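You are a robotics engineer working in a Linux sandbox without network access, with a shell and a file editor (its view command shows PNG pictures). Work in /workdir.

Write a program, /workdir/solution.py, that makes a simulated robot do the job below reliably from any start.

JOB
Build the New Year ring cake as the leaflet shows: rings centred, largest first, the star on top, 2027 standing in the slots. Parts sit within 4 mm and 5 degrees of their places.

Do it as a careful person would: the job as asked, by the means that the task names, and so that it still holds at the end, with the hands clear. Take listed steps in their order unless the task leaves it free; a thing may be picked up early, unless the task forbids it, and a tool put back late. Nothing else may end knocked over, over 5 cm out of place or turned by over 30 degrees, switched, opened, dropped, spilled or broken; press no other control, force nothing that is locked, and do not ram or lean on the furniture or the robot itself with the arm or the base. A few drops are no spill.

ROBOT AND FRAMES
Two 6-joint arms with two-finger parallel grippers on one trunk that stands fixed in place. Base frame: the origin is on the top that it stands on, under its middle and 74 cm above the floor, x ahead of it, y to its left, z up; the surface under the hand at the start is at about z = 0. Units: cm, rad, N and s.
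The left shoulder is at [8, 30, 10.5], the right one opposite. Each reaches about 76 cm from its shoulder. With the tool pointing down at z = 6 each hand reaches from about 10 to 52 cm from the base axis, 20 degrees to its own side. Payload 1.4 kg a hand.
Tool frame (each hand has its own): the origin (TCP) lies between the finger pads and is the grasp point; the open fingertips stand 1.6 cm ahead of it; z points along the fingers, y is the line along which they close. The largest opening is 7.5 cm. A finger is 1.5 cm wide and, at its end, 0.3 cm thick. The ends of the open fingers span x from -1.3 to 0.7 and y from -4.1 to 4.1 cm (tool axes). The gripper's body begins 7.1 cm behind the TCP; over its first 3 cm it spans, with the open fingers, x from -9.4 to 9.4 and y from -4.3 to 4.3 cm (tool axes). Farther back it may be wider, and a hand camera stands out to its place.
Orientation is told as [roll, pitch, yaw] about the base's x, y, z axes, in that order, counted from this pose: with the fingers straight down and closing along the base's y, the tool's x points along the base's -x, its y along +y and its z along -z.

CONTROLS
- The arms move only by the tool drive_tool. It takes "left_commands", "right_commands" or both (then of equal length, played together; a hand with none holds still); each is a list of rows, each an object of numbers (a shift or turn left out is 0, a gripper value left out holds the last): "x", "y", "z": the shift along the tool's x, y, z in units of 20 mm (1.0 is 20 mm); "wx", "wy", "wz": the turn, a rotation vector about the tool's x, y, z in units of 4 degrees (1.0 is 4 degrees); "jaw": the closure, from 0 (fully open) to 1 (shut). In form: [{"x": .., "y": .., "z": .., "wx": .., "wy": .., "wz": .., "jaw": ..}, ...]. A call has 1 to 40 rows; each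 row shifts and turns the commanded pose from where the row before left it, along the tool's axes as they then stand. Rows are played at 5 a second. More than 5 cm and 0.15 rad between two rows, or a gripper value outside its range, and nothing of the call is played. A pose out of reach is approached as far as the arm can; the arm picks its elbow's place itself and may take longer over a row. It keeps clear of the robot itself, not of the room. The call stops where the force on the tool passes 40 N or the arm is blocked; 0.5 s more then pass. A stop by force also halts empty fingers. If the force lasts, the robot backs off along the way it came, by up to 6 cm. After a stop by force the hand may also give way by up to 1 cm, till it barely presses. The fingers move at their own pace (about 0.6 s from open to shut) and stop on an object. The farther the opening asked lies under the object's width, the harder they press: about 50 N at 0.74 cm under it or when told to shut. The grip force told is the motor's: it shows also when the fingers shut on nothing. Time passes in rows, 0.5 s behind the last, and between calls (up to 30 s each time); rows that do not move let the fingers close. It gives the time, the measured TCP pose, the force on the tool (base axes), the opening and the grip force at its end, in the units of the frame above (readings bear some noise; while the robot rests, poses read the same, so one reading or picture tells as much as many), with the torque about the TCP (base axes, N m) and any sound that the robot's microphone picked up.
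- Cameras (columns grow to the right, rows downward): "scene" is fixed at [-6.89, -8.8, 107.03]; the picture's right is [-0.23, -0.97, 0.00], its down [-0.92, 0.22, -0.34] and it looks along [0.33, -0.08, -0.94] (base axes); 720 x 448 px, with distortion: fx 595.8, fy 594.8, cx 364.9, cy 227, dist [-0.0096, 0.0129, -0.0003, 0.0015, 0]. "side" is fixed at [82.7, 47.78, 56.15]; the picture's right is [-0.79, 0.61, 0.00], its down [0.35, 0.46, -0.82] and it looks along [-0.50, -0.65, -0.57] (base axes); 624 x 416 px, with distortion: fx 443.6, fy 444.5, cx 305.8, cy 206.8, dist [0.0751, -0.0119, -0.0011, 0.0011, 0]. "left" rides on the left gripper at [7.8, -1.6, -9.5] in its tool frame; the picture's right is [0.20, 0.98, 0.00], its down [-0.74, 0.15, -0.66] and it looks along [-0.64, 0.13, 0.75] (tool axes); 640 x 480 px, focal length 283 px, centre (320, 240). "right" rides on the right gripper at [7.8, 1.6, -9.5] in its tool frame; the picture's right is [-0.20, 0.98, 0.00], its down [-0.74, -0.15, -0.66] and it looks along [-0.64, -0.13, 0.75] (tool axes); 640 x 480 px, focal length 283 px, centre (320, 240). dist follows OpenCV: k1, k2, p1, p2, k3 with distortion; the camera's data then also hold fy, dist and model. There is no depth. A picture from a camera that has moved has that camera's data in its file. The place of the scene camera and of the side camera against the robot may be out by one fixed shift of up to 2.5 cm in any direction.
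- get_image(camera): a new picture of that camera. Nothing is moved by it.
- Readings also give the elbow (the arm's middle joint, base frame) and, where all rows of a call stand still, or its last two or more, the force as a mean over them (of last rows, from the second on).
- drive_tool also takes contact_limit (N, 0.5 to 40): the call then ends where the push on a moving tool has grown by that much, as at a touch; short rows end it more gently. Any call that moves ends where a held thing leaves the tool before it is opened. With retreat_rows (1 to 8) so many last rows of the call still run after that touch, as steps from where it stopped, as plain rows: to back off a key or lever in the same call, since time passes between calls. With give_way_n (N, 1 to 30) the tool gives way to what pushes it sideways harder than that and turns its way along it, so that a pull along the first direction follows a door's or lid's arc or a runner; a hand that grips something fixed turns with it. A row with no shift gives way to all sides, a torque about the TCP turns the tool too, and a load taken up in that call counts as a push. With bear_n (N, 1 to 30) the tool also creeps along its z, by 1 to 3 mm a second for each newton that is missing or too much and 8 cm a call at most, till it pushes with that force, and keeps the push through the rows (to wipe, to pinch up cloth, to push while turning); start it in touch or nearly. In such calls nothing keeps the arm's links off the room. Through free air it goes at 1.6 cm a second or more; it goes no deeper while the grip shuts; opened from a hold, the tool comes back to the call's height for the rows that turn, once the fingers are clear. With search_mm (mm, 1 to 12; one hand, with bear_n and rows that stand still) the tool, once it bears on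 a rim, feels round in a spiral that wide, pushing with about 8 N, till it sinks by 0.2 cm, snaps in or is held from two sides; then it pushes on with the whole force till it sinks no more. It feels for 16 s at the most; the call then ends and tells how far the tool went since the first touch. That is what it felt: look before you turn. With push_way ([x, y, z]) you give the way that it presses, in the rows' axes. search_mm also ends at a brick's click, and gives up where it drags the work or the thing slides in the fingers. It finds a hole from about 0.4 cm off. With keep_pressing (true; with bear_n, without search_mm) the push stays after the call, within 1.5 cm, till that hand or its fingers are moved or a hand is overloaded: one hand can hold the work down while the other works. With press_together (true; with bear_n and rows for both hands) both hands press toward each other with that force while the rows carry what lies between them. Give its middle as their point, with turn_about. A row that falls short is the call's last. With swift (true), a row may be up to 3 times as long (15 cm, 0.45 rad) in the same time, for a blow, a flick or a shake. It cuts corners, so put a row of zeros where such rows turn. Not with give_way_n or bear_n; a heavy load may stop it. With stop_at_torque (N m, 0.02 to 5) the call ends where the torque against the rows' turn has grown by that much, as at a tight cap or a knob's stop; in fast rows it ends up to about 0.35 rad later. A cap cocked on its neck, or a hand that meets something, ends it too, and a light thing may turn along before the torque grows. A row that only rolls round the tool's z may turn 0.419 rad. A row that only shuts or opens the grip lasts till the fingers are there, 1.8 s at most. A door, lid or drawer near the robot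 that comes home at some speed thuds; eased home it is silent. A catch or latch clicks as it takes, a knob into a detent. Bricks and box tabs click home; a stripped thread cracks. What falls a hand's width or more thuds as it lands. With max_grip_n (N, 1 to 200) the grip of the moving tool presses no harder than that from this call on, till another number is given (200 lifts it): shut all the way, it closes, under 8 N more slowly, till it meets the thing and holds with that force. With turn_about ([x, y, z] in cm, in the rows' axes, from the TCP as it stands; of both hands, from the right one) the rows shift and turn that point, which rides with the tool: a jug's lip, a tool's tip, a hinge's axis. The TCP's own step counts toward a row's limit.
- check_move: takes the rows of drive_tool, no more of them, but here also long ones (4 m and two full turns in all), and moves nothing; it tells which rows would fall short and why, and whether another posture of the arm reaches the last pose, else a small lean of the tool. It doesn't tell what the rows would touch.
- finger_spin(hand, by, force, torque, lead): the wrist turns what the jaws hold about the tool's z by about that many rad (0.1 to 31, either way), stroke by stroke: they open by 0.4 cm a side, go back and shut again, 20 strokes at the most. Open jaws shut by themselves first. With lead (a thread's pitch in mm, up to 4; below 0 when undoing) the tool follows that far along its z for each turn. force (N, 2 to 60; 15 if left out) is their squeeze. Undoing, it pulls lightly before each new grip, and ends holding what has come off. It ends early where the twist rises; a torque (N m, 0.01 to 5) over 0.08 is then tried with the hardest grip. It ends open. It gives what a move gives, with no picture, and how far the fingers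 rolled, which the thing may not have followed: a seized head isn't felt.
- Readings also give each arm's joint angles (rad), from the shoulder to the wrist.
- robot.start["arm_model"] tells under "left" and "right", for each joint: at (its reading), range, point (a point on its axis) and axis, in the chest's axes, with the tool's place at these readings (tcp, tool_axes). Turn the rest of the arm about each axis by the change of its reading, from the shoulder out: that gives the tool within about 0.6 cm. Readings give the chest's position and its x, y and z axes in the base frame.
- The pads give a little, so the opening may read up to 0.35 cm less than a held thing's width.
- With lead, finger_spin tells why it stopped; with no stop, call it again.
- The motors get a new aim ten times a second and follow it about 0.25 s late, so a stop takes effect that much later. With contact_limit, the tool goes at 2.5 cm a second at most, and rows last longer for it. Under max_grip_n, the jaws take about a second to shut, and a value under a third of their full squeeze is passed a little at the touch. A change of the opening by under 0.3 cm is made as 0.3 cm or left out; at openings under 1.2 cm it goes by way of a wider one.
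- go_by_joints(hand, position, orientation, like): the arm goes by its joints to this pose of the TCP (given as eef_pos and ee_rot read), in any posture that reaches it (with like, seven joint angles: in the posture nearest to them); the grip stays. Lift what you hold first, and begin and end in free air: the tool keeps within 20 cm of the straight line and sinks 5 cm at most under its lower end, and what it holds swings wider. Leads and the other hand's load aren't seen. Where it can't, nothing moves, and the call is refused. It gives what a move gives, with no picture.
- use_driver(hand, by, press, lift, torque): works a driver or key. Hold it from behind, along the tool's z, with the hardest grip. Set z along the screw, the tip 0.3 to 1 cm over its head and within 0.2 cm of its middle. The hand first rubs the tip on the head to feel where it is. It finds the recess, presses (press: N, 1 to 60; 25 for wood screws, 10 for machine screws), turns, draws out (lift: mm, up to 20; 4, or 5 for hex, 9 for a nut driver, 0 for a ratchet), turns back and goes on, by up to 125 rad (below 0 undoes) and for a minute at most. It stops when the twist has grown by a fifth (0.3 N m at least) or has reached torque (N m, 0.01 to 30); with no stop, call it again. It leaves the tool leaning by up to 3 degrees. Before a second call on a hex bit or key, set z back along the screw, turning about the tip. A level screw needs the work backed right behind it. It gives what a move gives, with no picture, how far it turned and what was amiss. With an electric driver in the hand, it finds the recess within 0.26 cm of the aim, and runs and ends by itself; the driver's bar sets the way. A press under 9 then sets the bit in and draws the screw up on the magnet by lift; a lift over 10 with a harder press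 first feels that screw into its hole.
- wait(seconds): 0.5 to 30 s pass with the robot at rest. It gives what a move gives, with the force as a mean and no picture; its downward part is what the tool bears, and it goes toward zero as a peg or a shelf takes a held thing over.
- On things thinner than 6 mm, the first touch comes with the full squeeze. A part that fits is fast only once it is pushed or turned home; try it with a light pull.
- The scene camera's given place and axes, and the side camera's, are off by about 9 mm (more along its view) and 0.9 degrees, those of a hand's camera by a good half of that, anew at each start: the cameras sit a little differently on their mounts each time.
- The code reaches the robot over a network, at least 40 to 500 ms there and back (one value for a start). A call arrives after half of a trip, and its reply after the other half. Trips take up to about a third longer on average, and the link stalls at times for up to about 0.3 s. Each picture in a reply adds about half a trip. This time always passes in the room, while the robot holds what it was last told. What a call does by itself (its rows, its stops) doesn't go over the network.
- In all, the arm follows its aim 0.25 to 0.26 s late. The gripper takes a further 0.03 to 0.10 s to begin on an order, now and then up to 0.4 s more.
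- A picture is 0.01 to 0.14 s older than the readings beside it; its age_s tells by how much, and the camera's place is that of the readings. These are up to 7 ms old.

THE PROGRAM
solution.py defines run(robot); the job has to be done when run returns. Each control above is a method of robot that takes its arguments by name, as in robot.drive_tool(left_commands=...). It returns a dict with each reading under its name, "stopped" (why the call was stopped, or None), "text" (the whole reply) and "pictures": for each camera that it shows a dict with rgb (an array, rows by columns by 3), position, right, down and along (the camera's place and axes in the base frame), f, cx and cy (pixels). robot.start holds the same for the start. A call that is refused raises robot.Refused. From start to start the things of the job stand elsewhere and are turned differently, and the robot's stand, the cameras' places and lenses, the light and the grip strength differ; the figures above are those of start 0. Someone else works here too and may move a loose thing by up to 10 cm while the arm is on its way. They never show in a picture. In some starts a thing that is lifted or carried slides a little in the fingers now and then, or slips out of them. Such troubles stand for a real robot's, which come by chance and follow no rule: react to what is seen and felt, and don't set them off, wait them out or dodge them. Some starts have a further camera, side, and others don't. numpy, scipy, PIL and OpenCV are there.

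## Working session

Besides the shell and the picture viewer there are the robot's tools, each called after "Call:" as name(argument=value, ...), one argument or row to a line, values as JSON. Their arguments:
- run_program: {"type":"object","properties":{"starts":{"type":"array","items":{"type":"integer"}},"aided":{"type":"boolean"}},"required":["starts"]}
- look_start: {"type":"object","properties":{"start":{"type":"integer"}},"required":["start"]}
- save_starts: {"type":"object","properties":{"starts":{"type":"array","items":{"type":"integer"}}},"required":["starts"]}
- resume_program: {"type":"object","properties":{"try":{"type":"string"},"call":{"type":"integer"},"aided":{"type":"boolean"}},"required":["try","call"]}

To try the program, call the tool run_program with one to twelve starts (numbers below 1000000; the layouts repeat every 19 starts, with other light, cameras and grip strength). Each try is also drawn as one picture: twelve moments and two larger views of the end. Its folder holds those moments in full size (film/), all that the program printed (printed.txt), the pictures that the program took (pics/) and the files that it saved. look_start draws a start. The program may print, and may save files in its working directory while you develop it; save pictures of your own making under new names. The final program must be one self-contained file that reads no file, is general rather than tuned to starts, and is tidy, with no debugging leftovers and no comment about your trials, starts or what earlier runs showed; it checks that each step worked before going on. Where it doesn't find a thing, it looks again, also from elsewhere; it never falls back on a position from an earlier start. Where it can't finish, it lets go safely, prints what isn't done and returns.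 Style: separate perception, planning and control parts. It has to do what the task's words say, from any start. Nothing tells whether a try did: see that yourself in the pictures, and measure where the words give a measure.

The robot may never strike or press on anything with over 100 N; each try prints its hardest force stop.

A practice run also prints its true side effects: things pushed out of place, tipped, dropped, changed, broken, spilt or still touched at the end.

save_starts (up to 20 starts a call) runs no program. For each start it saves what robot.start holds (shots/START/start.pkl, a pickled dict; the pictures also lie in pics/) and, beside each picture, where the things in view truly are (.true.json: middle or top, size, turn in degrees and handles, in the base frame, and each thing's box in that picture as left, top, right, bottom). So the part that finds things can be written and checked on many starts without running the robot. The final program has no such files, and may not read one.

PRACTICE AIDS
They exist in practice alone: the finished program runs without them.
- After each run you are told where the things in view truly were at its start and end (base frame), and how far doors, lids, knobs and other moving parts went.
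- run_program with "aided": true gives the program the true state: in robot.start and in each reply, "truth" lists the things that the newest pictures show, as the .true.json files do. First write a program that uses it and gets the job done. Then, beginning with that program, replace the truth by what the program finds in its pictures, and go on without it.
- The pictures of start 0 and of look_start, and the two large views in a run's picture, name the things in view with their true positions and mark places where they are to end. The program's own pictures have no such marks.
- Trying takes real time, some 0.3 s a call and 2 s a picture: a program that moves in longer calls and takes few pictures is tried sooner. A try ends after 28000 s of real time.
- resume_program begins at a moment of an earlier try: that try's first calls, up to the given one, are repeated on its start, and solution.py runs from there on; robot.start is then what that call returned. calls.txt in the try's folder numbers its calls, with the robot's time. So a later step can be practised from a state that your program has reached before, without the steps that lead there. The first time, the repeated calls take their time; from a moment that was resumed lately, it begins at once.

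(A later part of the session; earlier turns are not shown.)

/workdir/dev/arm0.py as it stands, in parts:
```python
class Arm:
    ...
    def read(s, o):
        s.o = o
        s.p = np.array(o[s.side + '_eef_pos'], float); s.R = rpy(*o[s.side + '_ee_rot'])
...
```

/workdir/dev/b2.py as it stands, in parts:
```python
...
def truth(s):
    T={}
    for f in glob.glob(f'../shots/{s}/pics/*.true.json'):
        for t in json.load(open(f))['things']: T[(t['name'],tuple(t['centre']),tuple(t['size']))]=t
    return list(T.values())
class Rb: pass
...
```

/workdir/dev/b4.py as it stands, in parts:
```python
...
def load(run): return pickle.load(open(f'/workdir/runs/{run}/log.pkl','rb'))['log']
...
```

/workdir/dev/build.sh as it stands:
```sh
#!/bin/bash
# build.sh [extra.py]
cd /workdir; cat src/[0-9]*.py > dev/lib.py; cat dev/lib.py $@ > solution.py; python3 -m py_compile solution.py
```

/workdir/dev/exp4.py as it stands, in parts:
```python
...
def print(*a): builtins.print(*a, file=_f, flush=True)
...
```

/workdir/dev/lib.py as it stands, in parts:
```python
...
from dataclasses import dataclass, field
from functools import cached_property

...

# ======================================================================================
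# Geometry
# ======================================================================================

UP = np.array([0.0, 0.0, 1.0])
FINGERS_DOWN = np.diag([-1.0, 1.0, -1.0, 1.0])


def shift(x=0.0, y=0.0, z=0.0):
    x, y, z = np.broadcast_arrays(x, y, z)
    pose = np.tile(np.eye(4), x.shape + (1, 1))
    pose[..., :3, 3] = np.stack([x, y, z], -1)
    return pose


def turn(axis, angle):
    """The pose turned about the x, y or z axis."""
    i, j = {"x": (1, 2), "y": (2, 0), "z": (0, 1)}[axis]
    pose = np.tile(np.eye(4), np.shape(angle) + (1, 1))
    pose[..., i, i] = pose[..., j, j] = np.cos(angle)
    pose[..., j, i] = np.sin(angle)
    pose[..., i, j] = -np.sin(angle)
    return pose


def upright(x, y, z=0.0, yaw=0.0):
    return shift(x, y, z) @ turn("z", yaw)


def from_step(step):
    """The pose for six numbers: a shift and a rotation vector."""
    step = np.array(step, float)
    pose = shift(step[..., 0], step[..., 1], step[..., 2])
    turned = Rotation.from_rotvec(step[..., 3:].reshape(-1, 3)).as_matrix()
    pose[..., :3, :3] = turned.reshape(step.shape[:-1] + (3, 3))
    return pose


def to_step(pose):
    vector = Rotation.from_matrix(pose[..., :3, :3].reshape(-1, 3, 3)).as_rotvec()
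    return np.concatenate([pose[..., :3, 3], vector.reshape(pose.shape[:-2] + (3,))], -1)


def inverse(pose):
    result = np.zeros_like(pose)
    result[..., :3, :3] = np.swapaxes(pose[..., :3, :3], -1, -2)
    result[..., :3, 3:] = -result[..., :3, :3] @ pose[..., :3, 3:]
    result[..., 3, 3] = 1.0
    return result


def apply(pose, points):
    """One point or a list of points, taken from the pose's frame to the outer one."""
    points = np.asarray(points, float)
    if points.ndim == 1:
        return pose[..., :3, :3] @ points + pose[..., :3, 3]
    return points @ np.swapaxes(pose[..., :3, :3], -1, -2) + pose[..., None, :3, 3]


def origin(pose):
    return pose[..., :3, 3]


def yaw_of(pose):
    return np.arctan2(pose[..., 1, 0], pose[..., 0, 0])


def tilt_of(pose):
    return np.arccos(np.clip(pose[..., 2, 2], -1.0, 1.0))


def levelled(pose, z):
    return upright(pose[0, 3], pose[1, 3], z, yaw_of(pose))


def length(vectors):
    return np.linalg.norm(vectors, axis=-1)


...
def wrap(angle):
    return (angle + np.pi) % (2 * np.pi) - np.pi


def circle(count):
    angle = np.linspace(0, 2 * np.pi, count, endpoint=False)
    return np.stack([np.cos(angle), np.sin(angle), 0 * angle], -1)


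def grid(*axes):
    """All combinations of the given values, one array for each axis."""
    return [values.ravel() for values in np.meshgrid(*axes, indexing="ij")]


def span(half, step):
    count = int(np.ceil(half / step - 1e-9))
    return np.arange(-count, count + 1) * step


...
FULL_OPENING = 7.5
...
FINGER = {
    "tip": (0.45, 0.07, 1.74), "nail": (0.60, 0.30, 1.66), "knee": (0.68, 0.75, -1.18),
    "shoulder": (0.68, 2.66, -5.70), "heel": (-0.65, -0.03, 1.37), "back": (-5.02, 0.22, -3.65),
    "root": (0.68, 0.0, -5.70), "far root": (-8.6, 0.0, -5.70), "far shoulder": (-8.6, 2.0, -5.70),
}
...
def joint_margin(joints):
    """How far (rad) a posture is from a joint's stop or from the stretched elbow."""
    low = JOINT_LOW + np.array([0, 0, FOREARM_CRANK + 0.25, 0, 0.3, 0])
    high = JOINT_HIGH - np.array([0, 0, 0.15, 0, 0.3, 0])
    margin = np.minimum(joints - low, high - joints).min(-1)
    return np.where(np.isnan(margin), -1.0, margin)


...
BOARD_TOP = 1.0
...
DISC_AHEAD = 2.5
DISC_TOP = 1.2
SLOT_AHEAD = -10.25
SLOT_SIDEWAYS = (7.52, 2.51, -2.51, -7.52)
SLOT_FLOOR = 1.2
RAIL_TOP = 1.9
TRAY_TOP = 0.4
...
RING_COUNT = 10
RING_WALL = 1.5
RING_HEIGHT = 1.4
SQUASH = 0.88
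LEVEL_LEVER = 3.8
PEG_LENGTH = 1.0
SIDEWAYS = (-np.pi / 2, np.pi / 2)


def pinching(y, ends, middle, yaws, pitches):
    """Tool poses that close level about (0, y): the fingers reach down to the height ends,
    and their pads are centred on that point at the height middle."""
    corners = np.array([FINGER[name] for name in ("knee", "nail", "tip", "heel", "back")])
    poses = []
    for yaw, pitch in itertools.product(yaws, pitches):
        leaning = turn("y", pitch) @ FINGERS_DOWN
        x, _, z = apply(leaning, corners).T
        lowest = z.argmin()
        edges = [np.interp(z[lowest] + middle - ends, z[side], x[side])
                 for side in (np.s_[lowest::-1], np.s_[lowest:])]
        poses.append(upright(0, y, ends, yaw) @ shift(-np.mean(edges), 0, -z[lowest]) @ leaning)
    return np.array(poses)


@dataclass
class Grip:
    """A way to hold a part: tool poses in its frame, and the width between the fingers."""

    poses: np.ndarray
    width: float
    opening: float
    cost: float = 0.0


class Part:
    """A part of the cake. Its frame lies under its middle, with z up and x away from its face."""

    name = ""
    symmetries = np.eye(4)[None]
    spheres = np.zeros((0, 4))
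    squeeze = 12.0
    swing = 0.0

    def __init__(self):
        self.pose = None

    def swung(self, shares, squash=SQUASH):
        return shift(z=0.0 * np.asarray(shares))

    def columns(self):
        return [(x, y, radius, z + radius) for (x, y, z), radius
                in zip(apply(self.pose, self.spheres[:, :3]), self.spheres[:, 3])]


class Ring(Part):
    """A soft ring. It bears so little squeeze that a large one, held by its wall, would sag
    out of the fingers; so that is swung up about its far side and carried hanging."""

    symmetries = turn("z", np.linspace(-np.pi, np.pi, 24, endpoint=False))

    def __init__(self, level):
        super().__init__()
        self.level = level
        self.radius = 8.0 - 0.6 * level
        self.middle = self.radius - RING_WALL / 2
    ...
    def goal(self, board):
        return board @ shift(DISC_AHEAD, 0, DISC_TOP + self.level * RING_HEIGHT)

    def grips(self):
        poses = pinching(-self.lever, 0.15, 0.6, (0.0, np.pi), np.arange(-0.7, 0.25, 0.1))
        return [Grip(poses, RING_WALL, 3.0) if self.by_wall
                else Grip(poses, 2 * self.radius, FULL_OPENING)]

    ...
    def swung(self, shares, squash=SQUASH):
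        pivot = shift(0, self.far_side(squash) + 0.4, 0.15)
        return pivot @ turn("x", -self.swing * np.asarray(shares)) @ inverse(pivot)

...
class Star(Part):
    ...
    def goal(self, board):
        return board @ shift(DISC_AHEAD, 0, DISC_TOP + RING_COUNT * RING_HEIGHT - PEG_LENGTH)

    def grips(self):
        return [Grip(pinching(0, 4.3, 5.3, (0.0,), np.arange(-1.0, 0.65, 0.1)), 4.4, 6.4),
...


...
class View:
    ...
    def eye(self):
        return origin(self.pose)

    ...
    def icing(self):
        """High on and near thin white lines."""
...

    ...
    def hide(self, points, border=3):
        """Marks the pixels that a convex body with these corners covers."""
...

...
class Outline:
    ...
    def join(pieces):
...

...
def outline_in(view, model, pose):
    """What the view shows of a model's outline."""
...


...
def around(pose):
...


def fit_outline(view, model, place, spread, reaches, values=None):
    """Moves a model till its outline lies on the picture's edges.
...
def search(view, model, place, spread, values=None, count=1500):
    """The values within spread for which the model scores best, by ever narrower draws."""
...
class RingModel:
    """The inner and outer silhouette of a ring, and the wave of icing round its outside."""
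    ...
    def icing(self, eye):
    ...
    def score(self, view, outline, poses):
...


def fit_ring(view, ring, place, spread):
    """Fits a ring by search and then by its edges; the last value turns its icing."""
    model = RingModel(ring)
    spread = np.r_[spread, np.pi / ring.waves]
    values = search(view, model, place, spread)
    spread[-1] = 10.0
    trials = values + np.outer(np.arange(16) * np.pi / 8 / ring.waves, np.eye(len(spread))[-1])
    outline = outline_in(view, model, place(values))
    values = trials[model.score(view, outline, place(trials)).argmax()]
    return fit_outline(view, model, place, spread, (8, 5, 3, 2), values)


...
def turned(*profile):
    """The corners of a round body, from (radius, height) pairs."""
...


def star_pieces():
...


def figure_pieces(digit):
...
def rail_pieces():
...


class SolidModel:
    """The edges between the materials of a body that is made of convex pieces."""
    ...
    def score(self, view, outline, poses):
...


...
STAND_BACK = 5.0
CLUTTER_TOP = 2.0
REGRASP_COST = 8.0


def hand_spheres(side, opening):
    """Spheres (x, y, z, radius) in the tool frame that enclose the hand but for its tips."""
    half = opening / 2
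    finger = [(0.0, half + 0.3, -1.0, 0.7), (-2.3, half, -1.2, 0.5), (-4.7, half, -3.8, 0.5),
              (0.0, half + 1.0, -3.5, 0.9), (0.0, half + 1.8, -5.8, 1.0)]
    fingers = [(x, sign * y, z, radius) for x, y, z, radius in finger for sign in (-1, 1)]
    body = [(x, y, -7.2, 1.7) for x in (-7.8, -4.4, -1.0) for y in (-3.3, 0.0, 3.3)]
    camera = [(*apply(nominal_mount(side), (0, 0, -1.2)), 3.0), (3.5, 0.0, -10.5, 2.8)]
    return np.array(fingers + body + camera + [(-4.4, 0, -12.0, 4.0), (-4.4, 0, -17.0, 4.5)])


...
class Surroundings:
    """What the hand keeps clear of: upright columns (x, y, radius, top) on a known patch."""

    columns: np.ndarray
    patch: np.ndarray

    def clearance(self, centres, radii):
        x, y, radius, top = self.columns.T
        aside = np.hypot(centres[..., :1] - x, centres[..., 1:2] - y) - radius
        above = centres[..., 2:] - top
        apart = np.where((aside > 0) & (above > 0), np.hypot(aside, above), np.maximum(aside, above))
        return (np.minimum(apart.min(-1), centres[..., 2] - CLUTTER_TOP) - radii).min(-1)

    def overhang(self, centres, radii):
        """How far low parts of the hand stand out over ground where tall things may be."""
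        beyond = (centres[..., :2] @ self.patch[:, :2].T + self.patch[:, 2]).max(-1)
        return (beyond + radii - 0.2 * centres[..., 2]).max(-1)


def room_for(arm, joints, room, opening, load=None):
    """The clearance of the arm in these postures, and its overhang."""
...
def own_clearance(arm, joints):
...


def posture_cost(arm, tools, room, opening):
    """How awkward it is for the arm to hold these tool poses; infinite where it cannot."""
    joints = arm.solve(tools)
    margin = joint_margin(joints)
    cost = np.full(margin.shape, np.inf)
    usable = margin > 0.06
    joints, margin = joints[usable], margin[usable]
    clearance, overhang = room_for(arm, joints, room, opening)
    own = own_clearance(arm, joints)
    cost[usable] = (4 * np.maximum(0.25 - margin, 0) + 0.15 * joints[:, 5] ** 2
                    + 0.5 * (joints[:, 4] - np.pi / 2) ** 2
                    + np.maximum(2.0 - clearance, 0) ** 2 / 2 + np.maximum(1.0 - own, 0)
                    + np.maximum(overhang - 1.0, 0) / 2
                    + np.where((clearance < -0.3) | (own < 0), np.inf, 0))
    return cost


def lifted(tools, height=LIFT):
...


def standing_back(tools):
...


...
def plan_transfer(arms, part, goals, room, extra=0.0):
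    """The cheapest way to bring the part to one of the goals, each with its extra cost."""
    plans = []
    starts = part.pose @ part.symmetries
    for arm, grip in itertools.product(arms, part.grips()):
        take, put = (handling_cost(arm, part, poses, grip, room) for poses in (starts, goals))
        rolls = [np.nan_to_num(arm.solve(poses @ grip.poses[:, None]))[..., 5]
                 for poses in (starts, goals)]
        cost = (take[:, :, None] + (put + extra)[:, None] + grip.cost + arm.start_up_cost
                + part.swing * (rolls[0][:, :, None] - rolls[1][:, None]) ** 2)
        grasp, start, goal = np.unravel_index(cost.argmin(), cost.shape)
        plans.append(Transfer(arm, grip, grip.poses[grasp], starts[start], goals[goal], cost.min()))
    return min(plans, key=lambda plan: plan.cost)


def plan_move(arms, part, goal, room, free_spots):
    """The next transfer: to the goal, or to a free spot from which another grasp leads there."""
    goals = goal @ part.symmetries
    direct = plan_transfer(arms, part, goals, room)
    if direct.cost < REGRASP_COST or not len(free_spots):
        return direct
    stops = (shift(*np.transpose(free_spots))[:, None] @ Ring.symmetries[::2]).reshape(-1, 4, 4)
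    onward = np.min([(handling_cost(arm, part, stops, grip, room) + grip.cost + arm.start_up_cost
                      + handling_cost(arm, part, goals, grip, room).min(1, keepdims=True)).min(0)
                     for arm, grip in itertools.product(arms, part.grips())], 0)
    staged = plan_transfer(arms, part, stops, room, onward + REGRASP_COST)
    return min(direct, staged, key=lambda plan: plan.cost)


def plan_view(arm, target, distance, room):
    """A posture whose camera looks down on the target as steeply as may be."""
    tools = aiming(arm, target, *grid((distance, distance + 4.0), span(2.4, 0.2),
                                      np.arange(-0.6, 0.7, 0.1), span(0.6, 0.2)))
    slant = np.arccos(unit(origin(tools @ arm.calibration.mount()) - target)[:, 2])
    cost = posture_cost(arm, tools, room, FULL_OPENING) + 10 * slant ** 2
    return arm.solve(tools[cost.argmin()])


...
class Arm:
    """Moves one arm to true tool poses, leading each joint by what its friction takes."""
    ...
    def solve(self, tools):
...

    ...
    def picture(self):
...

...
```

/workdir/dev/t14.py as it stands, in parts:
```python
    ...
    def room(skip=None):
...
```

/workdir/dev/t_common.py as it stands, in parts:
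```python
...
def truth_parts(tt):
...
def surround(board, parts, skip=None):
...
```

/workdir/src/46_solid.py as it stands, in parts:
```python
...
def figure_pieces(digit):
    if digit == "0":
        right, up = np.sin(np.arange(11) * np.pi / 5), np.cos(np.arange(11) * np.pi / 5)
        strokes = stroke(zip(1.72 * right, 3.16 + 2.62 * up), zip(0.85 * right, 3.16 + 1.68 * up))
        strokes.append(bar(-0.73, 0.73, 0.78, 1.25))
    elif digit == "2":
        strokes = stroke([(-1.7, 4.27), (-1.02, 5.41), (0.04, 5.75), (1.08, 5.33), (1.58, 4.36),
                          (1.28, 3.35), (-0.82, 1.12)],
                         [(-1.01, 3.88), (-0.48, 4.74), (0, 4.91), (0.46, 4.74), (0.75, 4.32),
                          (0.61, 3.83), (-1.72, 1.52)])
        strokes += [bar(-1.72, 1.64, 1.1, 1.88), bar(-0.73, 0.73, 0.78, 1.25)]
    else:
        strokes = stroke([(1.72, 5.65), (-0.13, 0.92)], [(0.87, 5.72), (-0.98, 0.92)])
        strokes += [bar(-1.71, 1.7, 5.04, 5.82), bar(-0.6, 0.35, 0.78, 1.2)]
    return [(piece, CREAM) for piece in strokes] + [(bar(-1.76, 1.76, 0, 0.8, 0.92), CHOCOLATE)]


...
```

View /workdir/v/a.png

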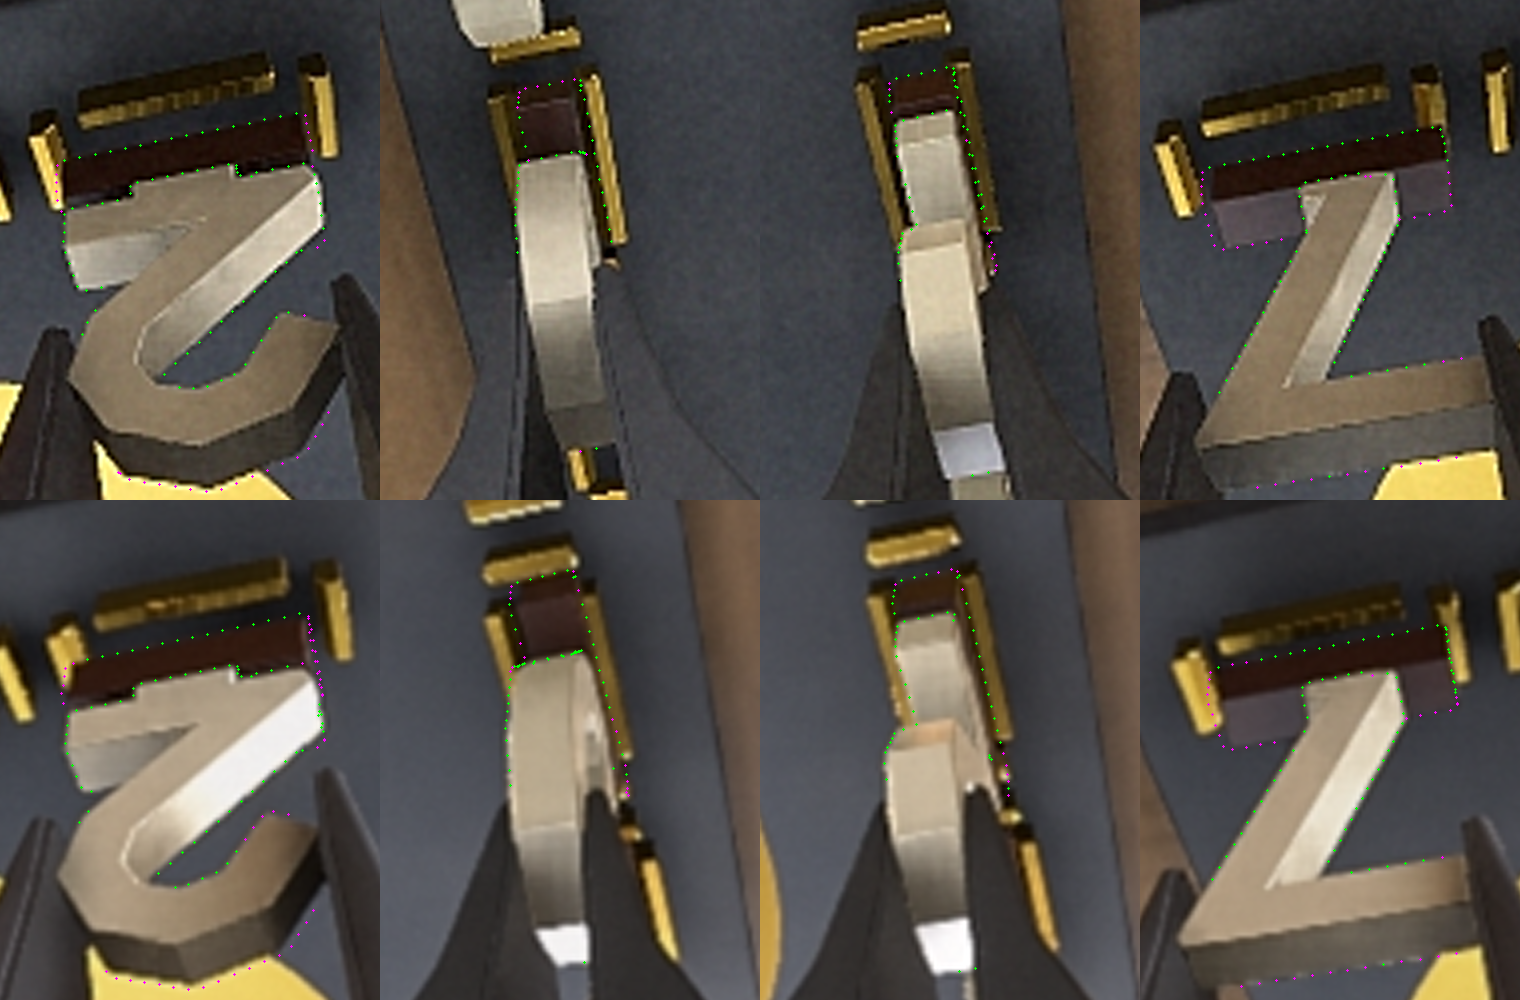

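```bash
cd /workdir && sed -i 's/(bar(-1.76, 1.76, 0, 0.8, 0.92), CHOCOLATE)/(bar(-1.71, 1.71, 0, 0.8, 0.82), CHOCOLATE)/' src/46_solid.py && dev/build.sh && cd dev && cat > b18.py <<'E'
from b2 import *
s=int(sys.argv[1]);k=int(sys.argv[2])
r=Rb();r.start=pickle.load(open(f'../shots/{s}/start.pkl','rb'))
board,parts=truth_parts(truth(s))
patch=surround(board,parts).patch
for p in parts[:k]: p.pose=p.goal(board)
p=parts[k];room=surround(board,parts,p);room.patch=patch
a=Arm(r,sys.argv[3] if sys.argv[3:] else 'right')
for grip in p.grips():
  for g in grip.poses:
    pit=np.arctan2(g[2,0],-g[2,2]); yaw=np.arctan2(-g[0,1],g[1,1])
    if pit>-.25 or pit<-.85: continue
    row='yaw %4.1f pit %4.1f '%(yaw,pit)
    for P in (p.pose@p.symmetries,p.goal(board)@p.symmetries):
      TT=[P@g,lifted(P@g),standing_back(P@g)]+([P@p.swung(.5)@g,lifted(P@p.swung(1)@g)] if p.swing else [])
      J=a.solve(np.array(TT));m=joint_margin(J);c,o=room_for(a,J,room,grip.opening);w=own_clearance(a,J)
      b=np.minimum(np.minimum(m.min(0)*10,c.min(0)),w.min(0)).argmax()
      row+=' || m%s c%s s%.0f'%(m[:,b].round(2),c[:,b].round(1),w[:,b].min())
    print(row)
E
python3 b18.py 0 5 | head -5; python3 b18.py 1 10;  python3 b18.py 2 10 left
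```

```text
yaw -0.0 pit -0.7  || m[ 0.27  0.16  0.39  0.19 -0.12] c[-0.4  2.1  5.9  1.3  5. ] s1 || m[0.82 0.9  0.85 0.78 0.44] c[1.9 4.4 8.2 3.7 7.5] s13
yaw -0.0 pit -0.6  || m[-1. -1. -1. -1. -1.] c[20.3 20.3 20.  18.5 16.8] s-3 || m[0.97 0.88 0.71 0.95 0.59] c[2.  4.5 8.6 3.8 7.6] s15
yaw -0.0 pit -0.5  || m[-1. -1. -1. -1. -1.] c[20.7 20.7 20.6 19.  17.3] s-3 || m[0.84 0.74 0.57 0.68 0.39] c[2.1 4.6 9.  3.9 7.7] s14
yaw -0.0 pit -0.4  || m[-1. -1. -1. -1. -1.] c[21.2 21.2 21.1 19.6 17.8] s-3 || m[0.69 0.59 0.42 0.65 0.5 ] c[2.1 4.6 9.3 3.9 7.8] s15
yaw -0.0 pit -0.3  || m[-1. -1. -1. -1. -1.] c[21.5 21.5 21.6 20.1 18.5] s-4 || m[0.54 0.44 0.26 0.5  0.32] c[2.2 4.7 9.5 4.  7.8] s13
yaw -0.0 pit -0.8  || m[-0.35 -0.35 -0.46] c[2.4 4.9 8.3] s9 || m[0.83 0.73 0.56] c[ 5.   7.5 11.3] s16
yaw -0.0 pit -0.7  || m[-0.27 -0.27 -0.36] c[3.8 5.4 8.6] s11 || m[0.69 0.58 0.41] c[ 5.1  7.6 11.7] s15
yaw -0.0 pit -0.6  || m[-0.19 -0.19 -0.27] c[4.5 5.4 8.7] s12 || m[0.55 0.44 0.26] c[ 5.2  7.7 12. ] s14
yaw -0.0 pit -0.5  || m[-0.12 -0.12 -0.19] c[4.6 5.5 8.8] s13 || m[0.4  0.29 0.09] c[ 5.3  7.8 12.3] s11
yaw -0.0 pit -0.4  || m[-0.05 -0.05 -0.11] c[4.6 5.5 9. ] s14 || m[ 0.26  0.14 -0.1 ] c[ 5.4  7.9 12.5] s7
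yaw -0.0 pit -0.3  || m[ 0.02  0.02 -0.03] c[4.6 5.5 9.1] s15 || m[ 0.11 -0.03 -1.  ] c[ 5.4  7.9 18.3] s-6
yaw -1.6 pit -0.8  || m[0.44 0.51 0.57] c[-0.9  0.3  3.3] s7 || m[-0.01 -0.13 -0.48] c[ 4.2  6.7 10.5] s3
yaw -1.6 pit -0.7  || m[0.53 0.61 0.67] c[-0.3  1.5  5. ] s7 || m[-0.02 -0.15 -0.54] c[ 4.3  6.8 10.8] s-1
yaw -1.6 pit -0.6  || m[0.63 0.71 0.76] c[0.7 2.8 6.6] s8 || m[-1. -1. -1.] c[21.6 21.6 21.8] s-3
yaw -1.6 pit -0.5  || m[0.72 0.8  0.66] c[1.7 4.  8.1] s10 || m[-0.57 -1.   -1.  ] c[ 4.5 20.2 21.5] s-3
yaw -1.6 pit -0.4  || m[0.82 0.75 0.56] c[2.7 5.1 8.7] s11 || m[-0.46 -1.   -1.  ] c[ 4.6 18.2 19.3] s-3
yaw -1.6 pit -0.3  || m[0.75 0.65 0.46] c[3.8 6.3 9.3] s11 || m[-0.38 -1.   -1.  ] c[ 4.7 16.3 17.2] s-3
yaw  1.6 pit -0.8  || m[0.44 0.51 0.57] c[-0.9  0.3  3.3] s7 || m[-0.01 -0.13 -0.48] c[ 4.2  6.7 10.5] s3
yaw  1.6 pit -0.7  || m[0.53 0.61 0.67] c[-0.3  1.5  5. ] s7 || m[-0.02 -0.15 -0.54] c[ 4.3  6.8 10.8] s-1
yaw  1.6 pit -0.6  || m[0.63 0.71 0.76] c[0.7 2.8 6.6] s8 || m[-0.04 -0.17 -1.  ] c[ 4.4  6.9 15.3] s-3
yaw  1.6 pit -0.5  || m[0.72 0.8  0.66] c[1.7 4.  8.1] s10 || m[-0.06 -0.2  -1.  ] c[ 4.5  7.  16. ] s-3
yaw  1.6 pit -0.4  || m[0.82 0.75 0.56] c[2.7 5.1 8.7] s11 || m[-0.09 -0.24 -1.  ] c[ 4.6  7.1 16.6] s-4
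yaw  1.6 pit -0.3  || m[0.75 0.65 0.46] c[3.8 6.3 9.3] s11 || m[-0.13 -0.29 -1.  ] c[ 4.7  7.2 17.3] s-5
yaw -0.0 pit -0.8  || m[ 0.21  0.31 -0.06] c[2.4 4.9 8.3] s-4 || m[0.65 0.54 0.35] c[ 5.   7.5 11.3] s16
yaw -0.0 pit -0.7  || m[0.25 0.35 0.08] c[3.8 5.8 8.7] s-4 || m[0.51 0.4  0.2 ] c[ 5.1  7.6 11.7] s14
yaw -0.0 pit -0.6  || m[0.29 0.39 0.17] c[4.5 5.9 8.9] s-4 || m[0.37 0.25 0.02] c[ 5.2  7.7 12. ] s9
yaw -0.0 pit -0.5  || m[0.33 0.43 0.21] c[4.6 5.9 9. ] s-4 || m[ 0.23  0.09 -0.25] c[ 5.3  7.8 12.3] s-0
yaw -0.0 pit -0.4  || m[0.38 0.44 0.21] c[4.7 6.  9.2] s-3 || m[ 0.08 -0.11 -1.  ] c[ 5.4  7.9 13.5] s-5
yaw -0.0 pit -0.3  || m[0.42 0.41 0.2 ] c[4.8 6.  9.3] s-3 || m[-0.11 -1.   -1.  ] c[ 5.4 13.1 13.1] s-5
yaw -1.6 pit -0.8  || m[ 0.21  0.16 -0.14] c[1.7 4.2 7.6] s-1 || m[0.43 0.32 0.07] c[ 4.2  6.7 10.5] s12
yaw -1.6 pit -0.7  || m[ 0.32  0.22 -0.07] c[3.1 5.6 9.4] s-0 || m[ 0.32  0.2  -0.05] c[ 4.3  6.8 10.8] s9
yaw -1.6 pit -0.6  || m[ 0.37  0.26 -0.01] c[ 3.8  6.3 10.5] s-0 || m[ 0.22  0.09 -0.23] c[ 4.4  6.9 11.2] s3
yaw -1.6 pit -0.5  || m[0.4  0.3  0.05] c[ 3.9  6.4 10.8] s-0 || m[ 0.11 -0.04 -1.  ] c[ 4.5  7.  17.8] s-5
yaw -1.6 pit -0.4  || m[0.42 0.32 0.09] c[ 4.   6.5 11.1] s0 || m[-0.01 -0.22 -1.  ] c[ 4.6  7.1 18.7] s-5
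yaw -1.6 pit -0.3  || m[0.43 0.33 0.11] c[ 4.1  6.6 11.3] s0 || m[-0.15 -1.   -1.  ] c[ 4.7 20.  19.7] s-5
yaw  1.6 pit -0.8  || m[ 0.21  0.16 -0.14] c[1.7 4.2 7.6] s-1 || m[0.43 0.32 0.07] c[ 4.2  6.7 10.5] s12
yaw  1.6 pit -0.7  || m[ 0.32  0.22 -0.07] c[3.1 5.6 9.4] s-0 || m[ 0.32  0.2  -0.05] c[ 4.3  6.8 10.8] s9
yaw  1.6 pit -0.6  || m[ 0.37  0.26 -0.01] c[ 3.8  6.3 10.5] s-0 || m[ 0.22  0.09 -0.23] c[ 4.4  6.9 11.2] s3
yaw  1.6 pit -0.5  || m[0.4  0.3  0.05] c[ 3.9  6.4 10.8] s-0 || m[-1. -1. -1.] c[22.1 22.1 22.2] s-3
yaw  1.6 pit -0.4  || m[0.42 0.32 0.09] c[ 4.   6.5 11.1] s0 || m[-1. -1. -1.] c[22.1 22.1 22.1] s-3
yaw  1.6 pit -0.3  || m[0.43 0.33 0.11] c[ 4.1  6.6 11.3] s0 || m[-1. -1. -1.] c[22.1 22.1 22.1] s-4
```

```bash
cd /workdir && df -h . | tail -1 && rm -f dev/obs.pkl && python3 - <<'E'
def edit(path, *pairs):
    s=open(path).read()
    for a,b in pairs:
        assert a in s, (path,a)
        s=s.replace(a,b)
    open(path,'w').write(s)
# ---------------------------------------------------------------- parts
s=open('src/30_parts.py').read()
s=s[:s.index('def pinching')]+'''@dataclass
class Grip:
    """A way to hold a part. The fingers close level on the pinch, along its y."""

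    pinch: np.ndarray
    width: float
    opening: float
    below: float
    pitches: np.ndarray
    cost: float = 0.0

    @cached_property
    def poses(self):
        """Tool poses in the part's frame whose fingers end so far below the pinch."""
        corners = np.array([FINGER[name] for name in ("knee", "nail", "tip", "heel", "back")])
        poses = []
        for leaning in turn("y", self.pitches) @ FINGERS_DOWN:
            x, _, z = apply(leaning, corners).T
            lowest = z.argmin()
            edges = [np.interp(z[lowest] + self.below, z[side], x[side])
                     for side in (np.s_[lowest::-1], np.s_[lowest:])]
            poses.append(shift(-np.mean(edges), 0, -z[lowest] - self.below) @ leaning)
        return np.concatenate([self.pinch @ turn("z", yaw) @ poses for yaw in (0.0, np.pi)])


class Part:
    """A part of the cake. Its frame lies under its middle, with z up and x away from its face."""

    symmetries = np.eye(4)[None]
    squeeze = 12.0
    squash = 1.0
    swing = 0.0

    def __init__(self, name):
        self.name = name
        self.pose = None
        self.lost = True

    def columns(self, pose):
        """Upright columns (x, y, radius, top) that enclose the part."""
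        return [(x, y, radius, z + radius) for (x, y, z), radius
                in zip(apply(pose, self.spheres[:, :3]), self.spheres[:, 3])]

    def offset(self, board):
        """How far the part is from its place: sideways, upward and by its turn."""
        steps = to_step(inverse(self.goal(board) @ self.symmetries) @ self.pose)
        aside = length(apply(self.pose, self.centre) - apply(self.goal(board), self.centre)
                       - steps[0, 2] * UP)
        return aside, abs(steps[0, 2]), length(steps[:, 3:]).min()


class Ring(Part):
    """A soft ring. It bears so little squeeze that a large one, held by its wall, would sag
    out of the fingers; so that is swung up about its far side and carried hanging."""

    symmetries = turn("z", np.linspace(-np.pi, np.pi, 24, endpoint=False))
    centre = RING_HEIGHT / 2 * UP
    squash = 0.88

    def __init__(self, level):
        self.level = level
        self.radius = 8.0 - 0.6 * level
        super().__init__(f"the {2 * self.radius:.1f} cm ring")
        self.middle = self.radius - RING_WALL / 2
        self.waves = 26 - 2 * level
        by_wall = 2 * self.radius > FULL_OPENING - 1.0
        self.lever = self.middle if by_wall else 0.0
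        self.squeeze = float(np.clip(2.2 * self.lever, 8.0, 10.0)) if by_wall else 3.0
        self.swing = min(np.arccos(LEVEL_LEVER ** 2 / max(self.lever, LEVEL_LEVER) ** 2), 1.15)
        self.spheres = np.c_[circle(12) * self.middle + self.centre, np.full(12, 0.8)]
        width, opening = (RING_WALL, 3.0) if by_wall else (2 * self.radius, FULL_OPENING)
        self.grips = [Grip(shift(0, -self.lever, 0.6), width, opening, 0.45,
                           np.arange(-0.7, 0.25, 0.1))]

    def goal(self, board):
        return board @ shift(DISC_AHEAD, 0, DISC_TOP + self.level * RING_HEIGHT)

    def far_side(self, squash):
        return (self.middle + self.lever) * squash - self.lever

    def swung(self, shares, squash=squash):
        pivot = shift(0, self.far_side(squash) + 0.4, 0.15)
        return pivot @ turn("x", -self.swing * np.asarray(shares)) @ inverse(pivot)

    def columns(self, pose):
        x, y, z = origin(pose)
        return [(x, y, self.radius, z + RING_HEIGHT + self.radius * np.sin(tilt_of(pose)))]

    def offset(self, board):
        return *super().offset(board)[:2], tilt_of(self.pose)


class Star(Part):
    symmetries = turn("z", np.array([0.0, np.pi]))
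    spheres = np.array([(0, 0, 0.9, 0.9), (0, 0, 1.7, 1.5), (0, 0, 4.6, 2.3)])
    centre = 3.4 * UP
    radius = 2.3
    seat_depth = PEG_LENGTH
    grips = [Grip(shift(z=5.3), 4.3, 6.4, 1.0, np.arange(-1.0, 0.65, 0.1)),
             Grip(upright(0, 0, 4.7, np.pi / 2), 0.7, 3.0, 1.1, np.arange(-0.8, 0.65, 0.1), 1.0)]

    def __init__(self):
        super().__init__("the star")

    def goal(self, board):
        return board @ shift(DISC_AHEAD, 0, DISC_TOP + RING_COUNT * RING_HEIGHT - PEG_LENGTH)


class Figure(Part):
    spheres = np.array([(0, y, z, 0.6) for y in (-1.15, 0, 1.15) for z in (0.6, 3.0, 5.2)])
    centre = 2.9 * UP
    radius = 1.8
    seat_depth = RAIL_TOP - SLOT_FLOOR
    # For each digit: the height of its widest place, the middle of that and the width.
    WIDEST = {"0": (3.5, 0.0, 3.3), "2": (4.35, 0.06, 3.15), "7": (5.4, 0.0, 3.38)}

    def __init__(self, digit, slot):
        super().__init__(f"a figure {digit}")
        self.digit = digit
        self.slot = slot
        height, middle, width = self.WIDEST[digit]
        pitches = np.arange(-0.8, 0.65, 0.1)
        self.grips = [Grip(upright(0, 0, 5.3, np.pi / 2), 0.8, 2.6, 1.1, pitches),
                      Grip(shift(0, middle, height), width, width + 1.3, 0.9, pitches, 1.5)]

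    def goal(self, board):
        return board @ shift(SLOT_AHEAD, SLOT_SIDEWAYS[self.slot], SLOT_FLOOR)
'''
s=s.replace('SQUASH = 0.88\n','').replace('SIDEWAYS = (-np.pi / 2, np.pi / 2)\n','').replace('PEG_LENGTH = 1.0\n','PEG_LENGTH = 1.0\nYEAR = "2027"\n')
open('src/30_parts.py','w').write(s)
# ---------------------------------------------------------------- rings, solids
s=open('src/44_ring.py').read()
s=s[:s.index('\ndef fit_ring')]+'''    def seek(self, view, place, spread):
        """Fits the ring by search and then by its edges; the last value turns its icing."""
        spread = np.r_[spread[:-1], np.pi / self.waves]
        values = search(view, self, place, spread)
        spread[-1] = 10.0
        trials = values + np.outer(np.arange(16) * np.pi / 8 / self.waves, np.eye(len(spread))[-1])
        outline = outline_in(view, self, place(values))
        values = trials[self.score(view, outline, place(trials)).argmax()]
        return fit_outline(view, self, place, spread, (8, 5, 3, 2), values)


'''
open('src/44_ring.py','w').write(s)
s=open('src/46_solid.py').read().rstrip('\n')+'''

    def seek(self, view, place, spread):
        return fit_outline(view, self, place, spread, (5, 3, 2, 2),
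                           search(view, self, place, spread))


'''
open('src/46_solid.py','w').write(s)
open('src/48_parts_seen.py','w').write('''# ======================================================================================
# Perception: parts at rest and in the hand
# ======================================================================================


@cache
def model_of(part, in_holder=False):
    if isinstance(part, Ring):
        return RingModel(part)
    if isinstance(part, Star):
        return SolidModel(star_pieces(), PEG_LENGTH * in_holder)
    return SolidModel(figure_pieces(part.digit), 0.75 * in_holder)


@cache
def rail_model():
    return SolidModel(rail_pieces(), BOARD_TOP)


def hide_part(view, part, pose):
    if isinstance(part, Ring):
        pieces = [turned((part.radius, 0.0), (part.radius, RING_HEIGHT))]
    else:
        pieces = model_of(part).pieces
    for corners in pieces:
        view.hide(apply(pose, corners), 2)


def measure_resting(view, part, guess, doubt, tilt=0.02):
    """The fit of a part that stands within doubt (cm) and tilt of the guess."""
    model = model_of(part, tilt_of(guess) < 0.5)
    if not isinstance(part, Ring):
        spread = np.array([doubt, doubt, 0.1 + 2 * tilt, tilt, tilt, 0.03 + doubt / 10])
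        return model.seek(view, around(guess), spread)
    spread = np.array([doubt, doubt, 0.15 + 5 * tilt, tilt, tilt, 1.0])
    fit = model.seek(view, lambda values: guess @ from_step(values * (1, 1, 1, 1, 1, 0))
                     @ turn("z", values[..., 5]), spread)
    fit.pose = fit.pose @ turn("z", -fit.values[5])
    return fit


def straightened(pose):
    """The pose without a tilt that is too slight to be told from the errors of measuring."""
    return levelled(pose, pose[2, 3]) if tilt_of(pose) < 0.06 else pose


class Held:
    """Follows a part in the fingers from picture to picture.

    Its values are a step from the planned pinch, a soft part's squash, the direction of
    that, and the turn of a ring's icing.
    """

    SLIP = np.array([0.3, 0.08, 0.3, 0.06, 0.1, 0.05, 0.05, 0.1, 1.0])
    RING_DRIFT = np.array([0.05, 0.05, 0.1, 0.04, 0.015, 0.03, 0.02, 0.05, 0.02])
    SOLID_DRIFT = np.array([0.08, 0.04, 0.06, 0.015, 0.03, 0.02, 1e-4, 1e-4, 1e-4])

    def __init__(self, part, grip, planned, reached):
        self.part = part
        self.pinch = grip.pinch
        self.planned = inverse(planned) @ grip.pinch
        step = to_step(inverse(self.planned) @ inverse(reached) @ grip.pinch)
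        self.values = np.r_[step * (1, 0, 1, 0, 1, 0), part.squash, 0.0, 0.0]
        soft = isinstance(part, Ring)
        self.drift = self.RING_DRIFT if soft else self.SOLID_DRIFT
        self.slip = self.SLIP if soft else np.r_[self.SLIP[:6], self.drift[6:]]

    @property
    def squash(self):
        return self.values[6]

    @property
    def grasp(self):
        """The tool's pose on the part as that will lie when it is let go."""
        return self.pinch @ inverse(self.planned @ from_step(self.values[:6]))

    def shape(self, values):
        squash = np.tile(np.eye(4), values.shape[:-1] + (1, 1))
        squash[..., 1, 1] = values[..., 6]
        squash = turn("z", values[..., 7]) @ squash @ turn("z", -values[..., 7])
        return (self.planned @ from_step(values[..., :6]) @ squash @ inverse(self.pinch)
                @ turn("z", values[..., 8]))

    def update(self, view, tool, may_jump=True):
        """Measures the part anew; returns the share of its outline that the view bears out."""
        def place(change):
            return tool @ self.shape(self.values + change)

        model = model_of(self.part)
        fit = fit_outline(view, model, place, self.drift, (5, 3, 2))
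        if may_jump:
            jumped = model.seek(view, place, self.slip)
            fit = jumped if jumped.count > 1.2 * fit.count + 3 else fit
        if fit.share > 0.45:
            self.values = self.values + fit.values
        return fit.share


''')
edit('src/10_geometry.py',('from functools import cached_property','from functools import cache, cached_property'))
# ---------------------------------------------------------------- planning
edit('src/60_plan.py',
('''    """What the hand keeps clear of: upright columns (x, y, radius, top) on a known patch."""

    columns: np.ndarray
    patch: np.ndarray
''','''    """What the hand keeps clear of: upright columns (x, y, radius, top), the low clutter
    outside the patch where the job's things stand, and the tall clutter outside the reserve."""

    columns: np.ndarray
    patch: np.ndarray
    reserve: np.ndarray
'''),
('''        """How far low parts of the hand stand out over ground where tall things may be."""
        beyond = (centres[..., :2] @ self.patch[:, :2].T + self.patch[:, 2]).max(-1)
        return (beyond + radii - 0.2 * centres[..., 2]).max(-1)
''','''        """How far the hand stands out into space where unknown things may be."""
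        height = centres[..., 2]
        near, far = (outside(region, centres) + radii - 0.2 * height
                     for region in (self.patch, self.reserve))
        return np.maximum(np.minimum(near, NEIGHBOURS_TOP + radii - height), far).max(-1)


class Table:
    """What is known of the board, the parts and the ground that they stand on."""

    def __init__(self, feet):
        self.feet = feet
        self.board = None
        self.rings = [Ring(level) for level in range(RING_COUNT)]
        self.star = Star()
        self.figures = [Figure(digit, slot) for slot, digit in enumerate(YEAR)]
        self.parts = [*self.rings, self.star, *self.figures]
        self.ground = [apply(foot, 8 * circle(8)) for foot in feet]
        self.trays = []

    def map_ground(self):
        """Takes the ground under the board and under the parts found so far as known."""
        found = [part for part in self.parts if not part.lost]
        self.ground.append(apply(self.board, np.stack(grid((-14, 14), (-13, 13), (0,)), -1)))
        self.ground += [origin(part.pose) + (part.radius + 2) * circle(12) for part in found]

    def map_trays(self):
        """The rings to either side of the board mark out a tray."""
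        for side in (-1, 1):
            rims = [origin(ring.pose) + ring.radius * circle(12) for ring in self.rings if not
                    ring.lost and side * apply(inverse(self.board), origin(ring.pose))[1] > 0]
            self.trays += [region_around(rims)] if rims else []

    def room(self, without=None, moved=None):
        poses = {part: part.pose for part in self.parts
                 if part.pose is not None and part is not without} | (moved or {})
        columns = [column for part, pose in poses.items() for column in part.columns(pose)]
        columns += [POLE] + [(*origin(foot)[:2], 3.5, 9.0) for foot in self.feet]
        return Surroundings(np.array(columns), region_around(self.ground),
                            region_around(self.ground + [HOME_GROUND]))

    def free_spots(self, part):
        """Places on the trays where the part can be put down for a while."""
        spots = origin(self.board) + np.stack(grid(span(40, 3), span(54, 3), (TRAY_TOP,)), -1)
        on_tray = np.any([outside(tray, spots) < -part.radius for tray in self.trays], 0)
        x, y, radius, _ = self.room(part).columns.T
        apart = (np.hypot(spots[:, :1] - x, spots[:, 1:2] - y) - radius).min(1)
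        return spots[on_tray & (apart > part.radius + 1.5)]
'''),
('CLUTTER_TOP = 2.0\n','CLUTTER_TOP = 2.0\nNEIGHBOURS_TOP = 14.0\nPOLE = (0.0, 0.0, 5.0, 200.0)\nHOME_GROUND = np.array([(-15, 65, 0), (-15, -65, 0), (30, 45, 0), (30, -45, 0)])\n'),
('def hand_spheres','''def region_around(point_lists):
    return ConvexHull(np.vstack(point_lists)[:, :2]).equations


def outside(region, points):
    return (points[..., :2] @ region[:, :2].T + region[:, 2]).max(-1)


def hand_spheres'''),
('np.where((clearance < -0.3) | (own < 0), np.inf, 0))','np.where((clearance < -0.3) | (own < 0) | (overhang > 7.0), np.inf, 0))'),
('''    for arm, grip in itertools.product(arms, part.grips()):
        take, put''','''    nearby = length(origin(goals) - origin(part.pose)) < NUDGE
    turning = (0.05 + 50 * nearby) * wrap(yaw_of(starts)[:, None] - yaw_of(goals)) ** 2
    for arm, grip in itertools.product(arms, part.grips):
        take, put'''),
('''+ grip.cost + arm.start_up_cost
                + part.swing''','''+ grip.cost + arm.start_up_cost
                + turning + part.swing'''),
('REGRASP_COST = 8.0\n','REGRASP_COST = 8.0\nNUDGE = 1.0\n'),
('''def plan_move(arms, part, goal, room, free_spots):
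    """The next transfer: to the goal, or to a free spot from which another grasp leads there."""
    goals = goal @ part.symmetries
    direct = plan_transfer(arms, part, goals, room)
    if direct.cost < REGRASP_COST or not len(free_spots):
        return direct
    stops = (shift(*np.transpose(free_spots))[:, None] @ Ring.symmetries[::2]).reshape(-1, 4, 4)
''','''def plan_move(arms, table, part):
    """The next transfer: to the goal, or to a free spot from which another grasp leads there."""
    room, spots = table.room(part), table.free_spots(part)
    goals = part.goal(table.board) @ part.symmetries
    direct = plan_transfer(arms, part, goals, room)
    if direct.cost < REGRASP_COST or not len(spots):
        return direct
    spots = spots[::1 + len(spots) // 20]
    stops = (shift(*spots.T)[:, None] @ Ring.symmetries[::2]).reshape(-1, 4, 4)
'''),
('itertools.product(arms, part.grips())], 0)','itertools.product(arms, part.grips)], 0)'),
('def plan_view','''def plan_figures(arms, table):
    """The figures, each with a slot for its digit, in the order that is easiest to place."""
    def goal(figure, slot):
        return shift(*apply(table.board, (0, SLOT_SIDEWAYS[slot] - SLOT_SIDEWAYS[figure.slot], 0))
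                     - origin(table.board)) @ figure.goal(table.board)

    @cache
    def cost(figure, slot, done):
        room = table.room(figure, {other: goal(other, place) for other, place in done})
        return min(plan_transfer(arms, figure, goal(figure, slot)[None], room).cost, 25.0)

    sharings = [list(zip(table.figures, slots)) for slots in itertools.permutations(range(4))
                if all(YEAR[slot] == figure.digit for figure, slot in zip(table.figures, slots))]
    orders = [order for pairs in sharings for order in itertools.permutations(pairs)]
    return min(orders, key=lambda order: sum(cost(*pair, frozenset(order[:index]))
                                             for index, pair in enumerate(order)))


def plan_view'''))
E
cat > dev/t_common.py <<'E'
import pickle, builtins
np.set_printoptions(precision=2, suppress=True, linewidth=170)
def set_truth(table, tt):
    twos = [t for t in tt if 'two' in t['name']]
    for p in table.parts:
        if isinstance(p, Ring): t = [t for t in tt if 'ring' in t['name'] and abs(t['size'][0] - 2 * p.radius) < .3][0]
        elif isinstance(p, Star): t = [t for t in tt if 'star' in t['name']][0]
        elif p.digit == '2': t = twos.pop(0)
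        else: t = [t for t in tt if {'0': 'zero', '7': 'seven'}[p.digit] in t['name']][0]
        p.pose = upright(*t['centre'][:2], t['foot_top_z'][0], np.radians(t['yaw'] + 90)); p.i = tt.index(t); p.lost = False
    B = [t for t in tt if 'board' in t['name']][0]
    table.board = upright(*B['centre'][:2], 0, np.radians(B['yaw'] + 90))
E
dev/build.sh; cd dev; cat > b2.py <<'E'
from lib import *
exec(open('t_common.py').read())
import time,json,glob,sys
def truth(s):
    T={}
    for f in glob.glob(f'../shots/{s}/pics/*.true.json'):
        for t in json.load(open(f))['things']: T[(t['name'],tuple(t['centre']),tuple(t['size']))]=t
    return list(T.values())
class Rb: pass
def setup(s):
    r=Rb();r.start=pickle.load(open(f'../shots/{s}/start.pkl','rb'))
    A=[Arm(r,'right'),Arm(r,'left')];A[0].start_up_cost=0
    T=Table([a.foot for a in A]);set_truth(T,truth(s));T.map_ground();T.map_trays()
    return A,T
if __name__=='__main__':
  for s in map(int,sys.argv[1:]) if sys.argv[1:] else range(19):
    A,T=setup(s);out=[];t0=time.time()
    def place(p):
      for k in range(2):
        t=plan_move(A,T,p);t.arm.start_up_cost=0
        pit=np.arctan2(t.grasp[2,0],-t.grasp[2,2])
        out.append('%s%s%.0f%s%+d'%(getattr(p,'digit','')+':'*hasattr(p,'digit'),t.arm.side[0] if t.arm.side=='left' else '',t.cost,'/' if isinstance(p,Ring) else 'F' if t.grip.width<1 else 'E',round(10*pit)))
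        p.pose=t.goal
        if length(origin(t.goal)-origin(p.goal(T.board)))<.1: break
        out[-1]+='>'
    for p in T.parts[:11]: place(p)
    for p,slot in plan_figures(A,T): p.slot=slot;place(p)
    print('%2d %2.0fs'%(s,time.time()-t0),' '.join(out),flush=True)
E
python3 b2.py
```

```text
/dev/vda        252G  3.8G   78G   5% /
 0  7s 3/-3 2/-2 3/-4 2/-2 2/-2 l16/-2> 3/-5 2/-3 2/-3 2/-4 3/-4 3E-5 2:1F-1 7:1F-1 0:l5F-8 2:1F-1
 1  9s 2/-3 3/-4 2/-3 2/-2 2/-2 4/-6 2/-3 2/-3 2/-4 3/-4 12E-1> 3E-5 2:1F-2 2:1F-1 7:1F-1 0:l7F-8
 2  8s l6/-2 3/-4 l2/-3 3/-4 3/-4 l2/-3 l2/-3 3/-4 l3/-4 3/-5 l14E+0> l4E-7 2:0F-2 2:l0F-2 7:l1F-2 0:l0F-2
 3  6s 3/-4 3/-3 3/-4 2/-2 2/-2 l16/-2> 3/-5 2/-3 2/-3 2/-4 3/-4 3E-5 0:2F+1 2:1F+0 7:1F-1 2:l3F-6
 4  6s 3/-4 4/-5 3/-4 2/-2 2/-2 l16/-2> 3/-5 2/-3 2/-4 2/-4 3/-4 3E-5 2:1F-2 2:1F-1 7:1F-1 0:l5F-8
 5  6s 3/-3 2/-3 3/-4 2/-2 2/-2 l16/-2> 3/-5 2/-3 2/-3 2/-4 3/-4 3E-5 2:1F-1 0:2F+0 2:1F+0 7:1F-1
 6 12s 2/-2 4/-5 2/-2 2/-1 2/-2 3/-5 2/-3 2/-4 2/-3 2/-3 11E-2> 2E-5 7:1F+0 2:l7F-8 2:1F-1 0:infF-8
 7  6s 3/-4 4/-5 3/-3 2/-2 2/-2 l16/-2> 3/-5 2/-3 2/-4 2/-4 3/-4 3E-5 0:2F+1 2:1F-1 7:1F-1 2:l3F-6
 8 11s 2/-3 2/-3 2/-3 2/-2 2/-2 l15/-1> 3/-4 2/-3 2/-3 2/-4 3/-4 11E-1> 3E-5 2:1F-1 7:1F-1 0:l5F-8 2:1F-1
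 9  6s 3/-4 4/-5 3/-4 2/-2 2/-2 l17/-2> 4/-6 2/-3 2/-4 2/-4 3/-4 3E-5 2:1F-2 2:1F-1 7:1F-1 0:l6F-8
10 12s 2/-2 3/-4 2/-2 2/-1 2/-2 3/-5 2/-3 2/-3 2/-3 2/-3 11E-1> 3E-5 2:2F+0 0:infF-8 7:1F+0 2:l6F-7
11  9s l5/-3 4/-4 l2/-3 3/-4 4/-5 l2/-3 l2/-3 3/-5 l3/-4 l3/-5 l14E+0> l4E-7 0:1F-3 2:1F-2 2:l1F-2 7:1F-3
12  7s 3/-3 3/-4 3/-4 2/-2 2/-2 l17/-2> 4/-6 2/-3 2/-3 2/-3 3/-4 3E-5 2:1F-1 7:1F-1 0:l5F-8 2:1F-1
13  6s 3/-3 4/-5 3/-4 2/-2 2/-2 l16/-2> 3/-5 2/-3 2/-4 2/-4 3/-4 3E-5 2:1F-2 2:2F+0 7:1F-1 0:l5F-7
14 12s 2/-2 3/-4 2/-2 2/-1 2/-2 3/-5 2/-3 2/-3 2/-3 2/-3 11E-1> 2E-5 7:2F+0 2:l7F-8 0:infF-8 2:l2F-5
15 13s 2/-2 2/-2 2/-2 2/-1 2/-2 3/-5 2/-3 2/-3 2/-3 2/-3 11E-1> 3E-5 7:2F+0 2:l7F-8 2:l2F-5 0:infF-8
16  6s 3/-3 3/-4 3/-3 2/-2 2/-2 l16/-2> 3/-5 2/-3 2/-3 2/-4 3/-4 3E-5 0:1F+0 2:1F+0 7:1F-1 2:1F-2
17  9s 2/-3 3/-4 2/-2 2/-2 2/-2 4/-6 2/-3 2/-3 2/-4 3/-4 12E-1> 3E-5 2:1F-2 0:2F+0 7:1F-1 2:1F+0
18  7s 3/-3 4/-5 3/-4 2/-2 2/-2 l17/-2> 4/-6 2/-3 2/-4 2/-4 3/-4 3E-5 2:1F-1 0:2F+1 2:2F+1 7:1F+0
```

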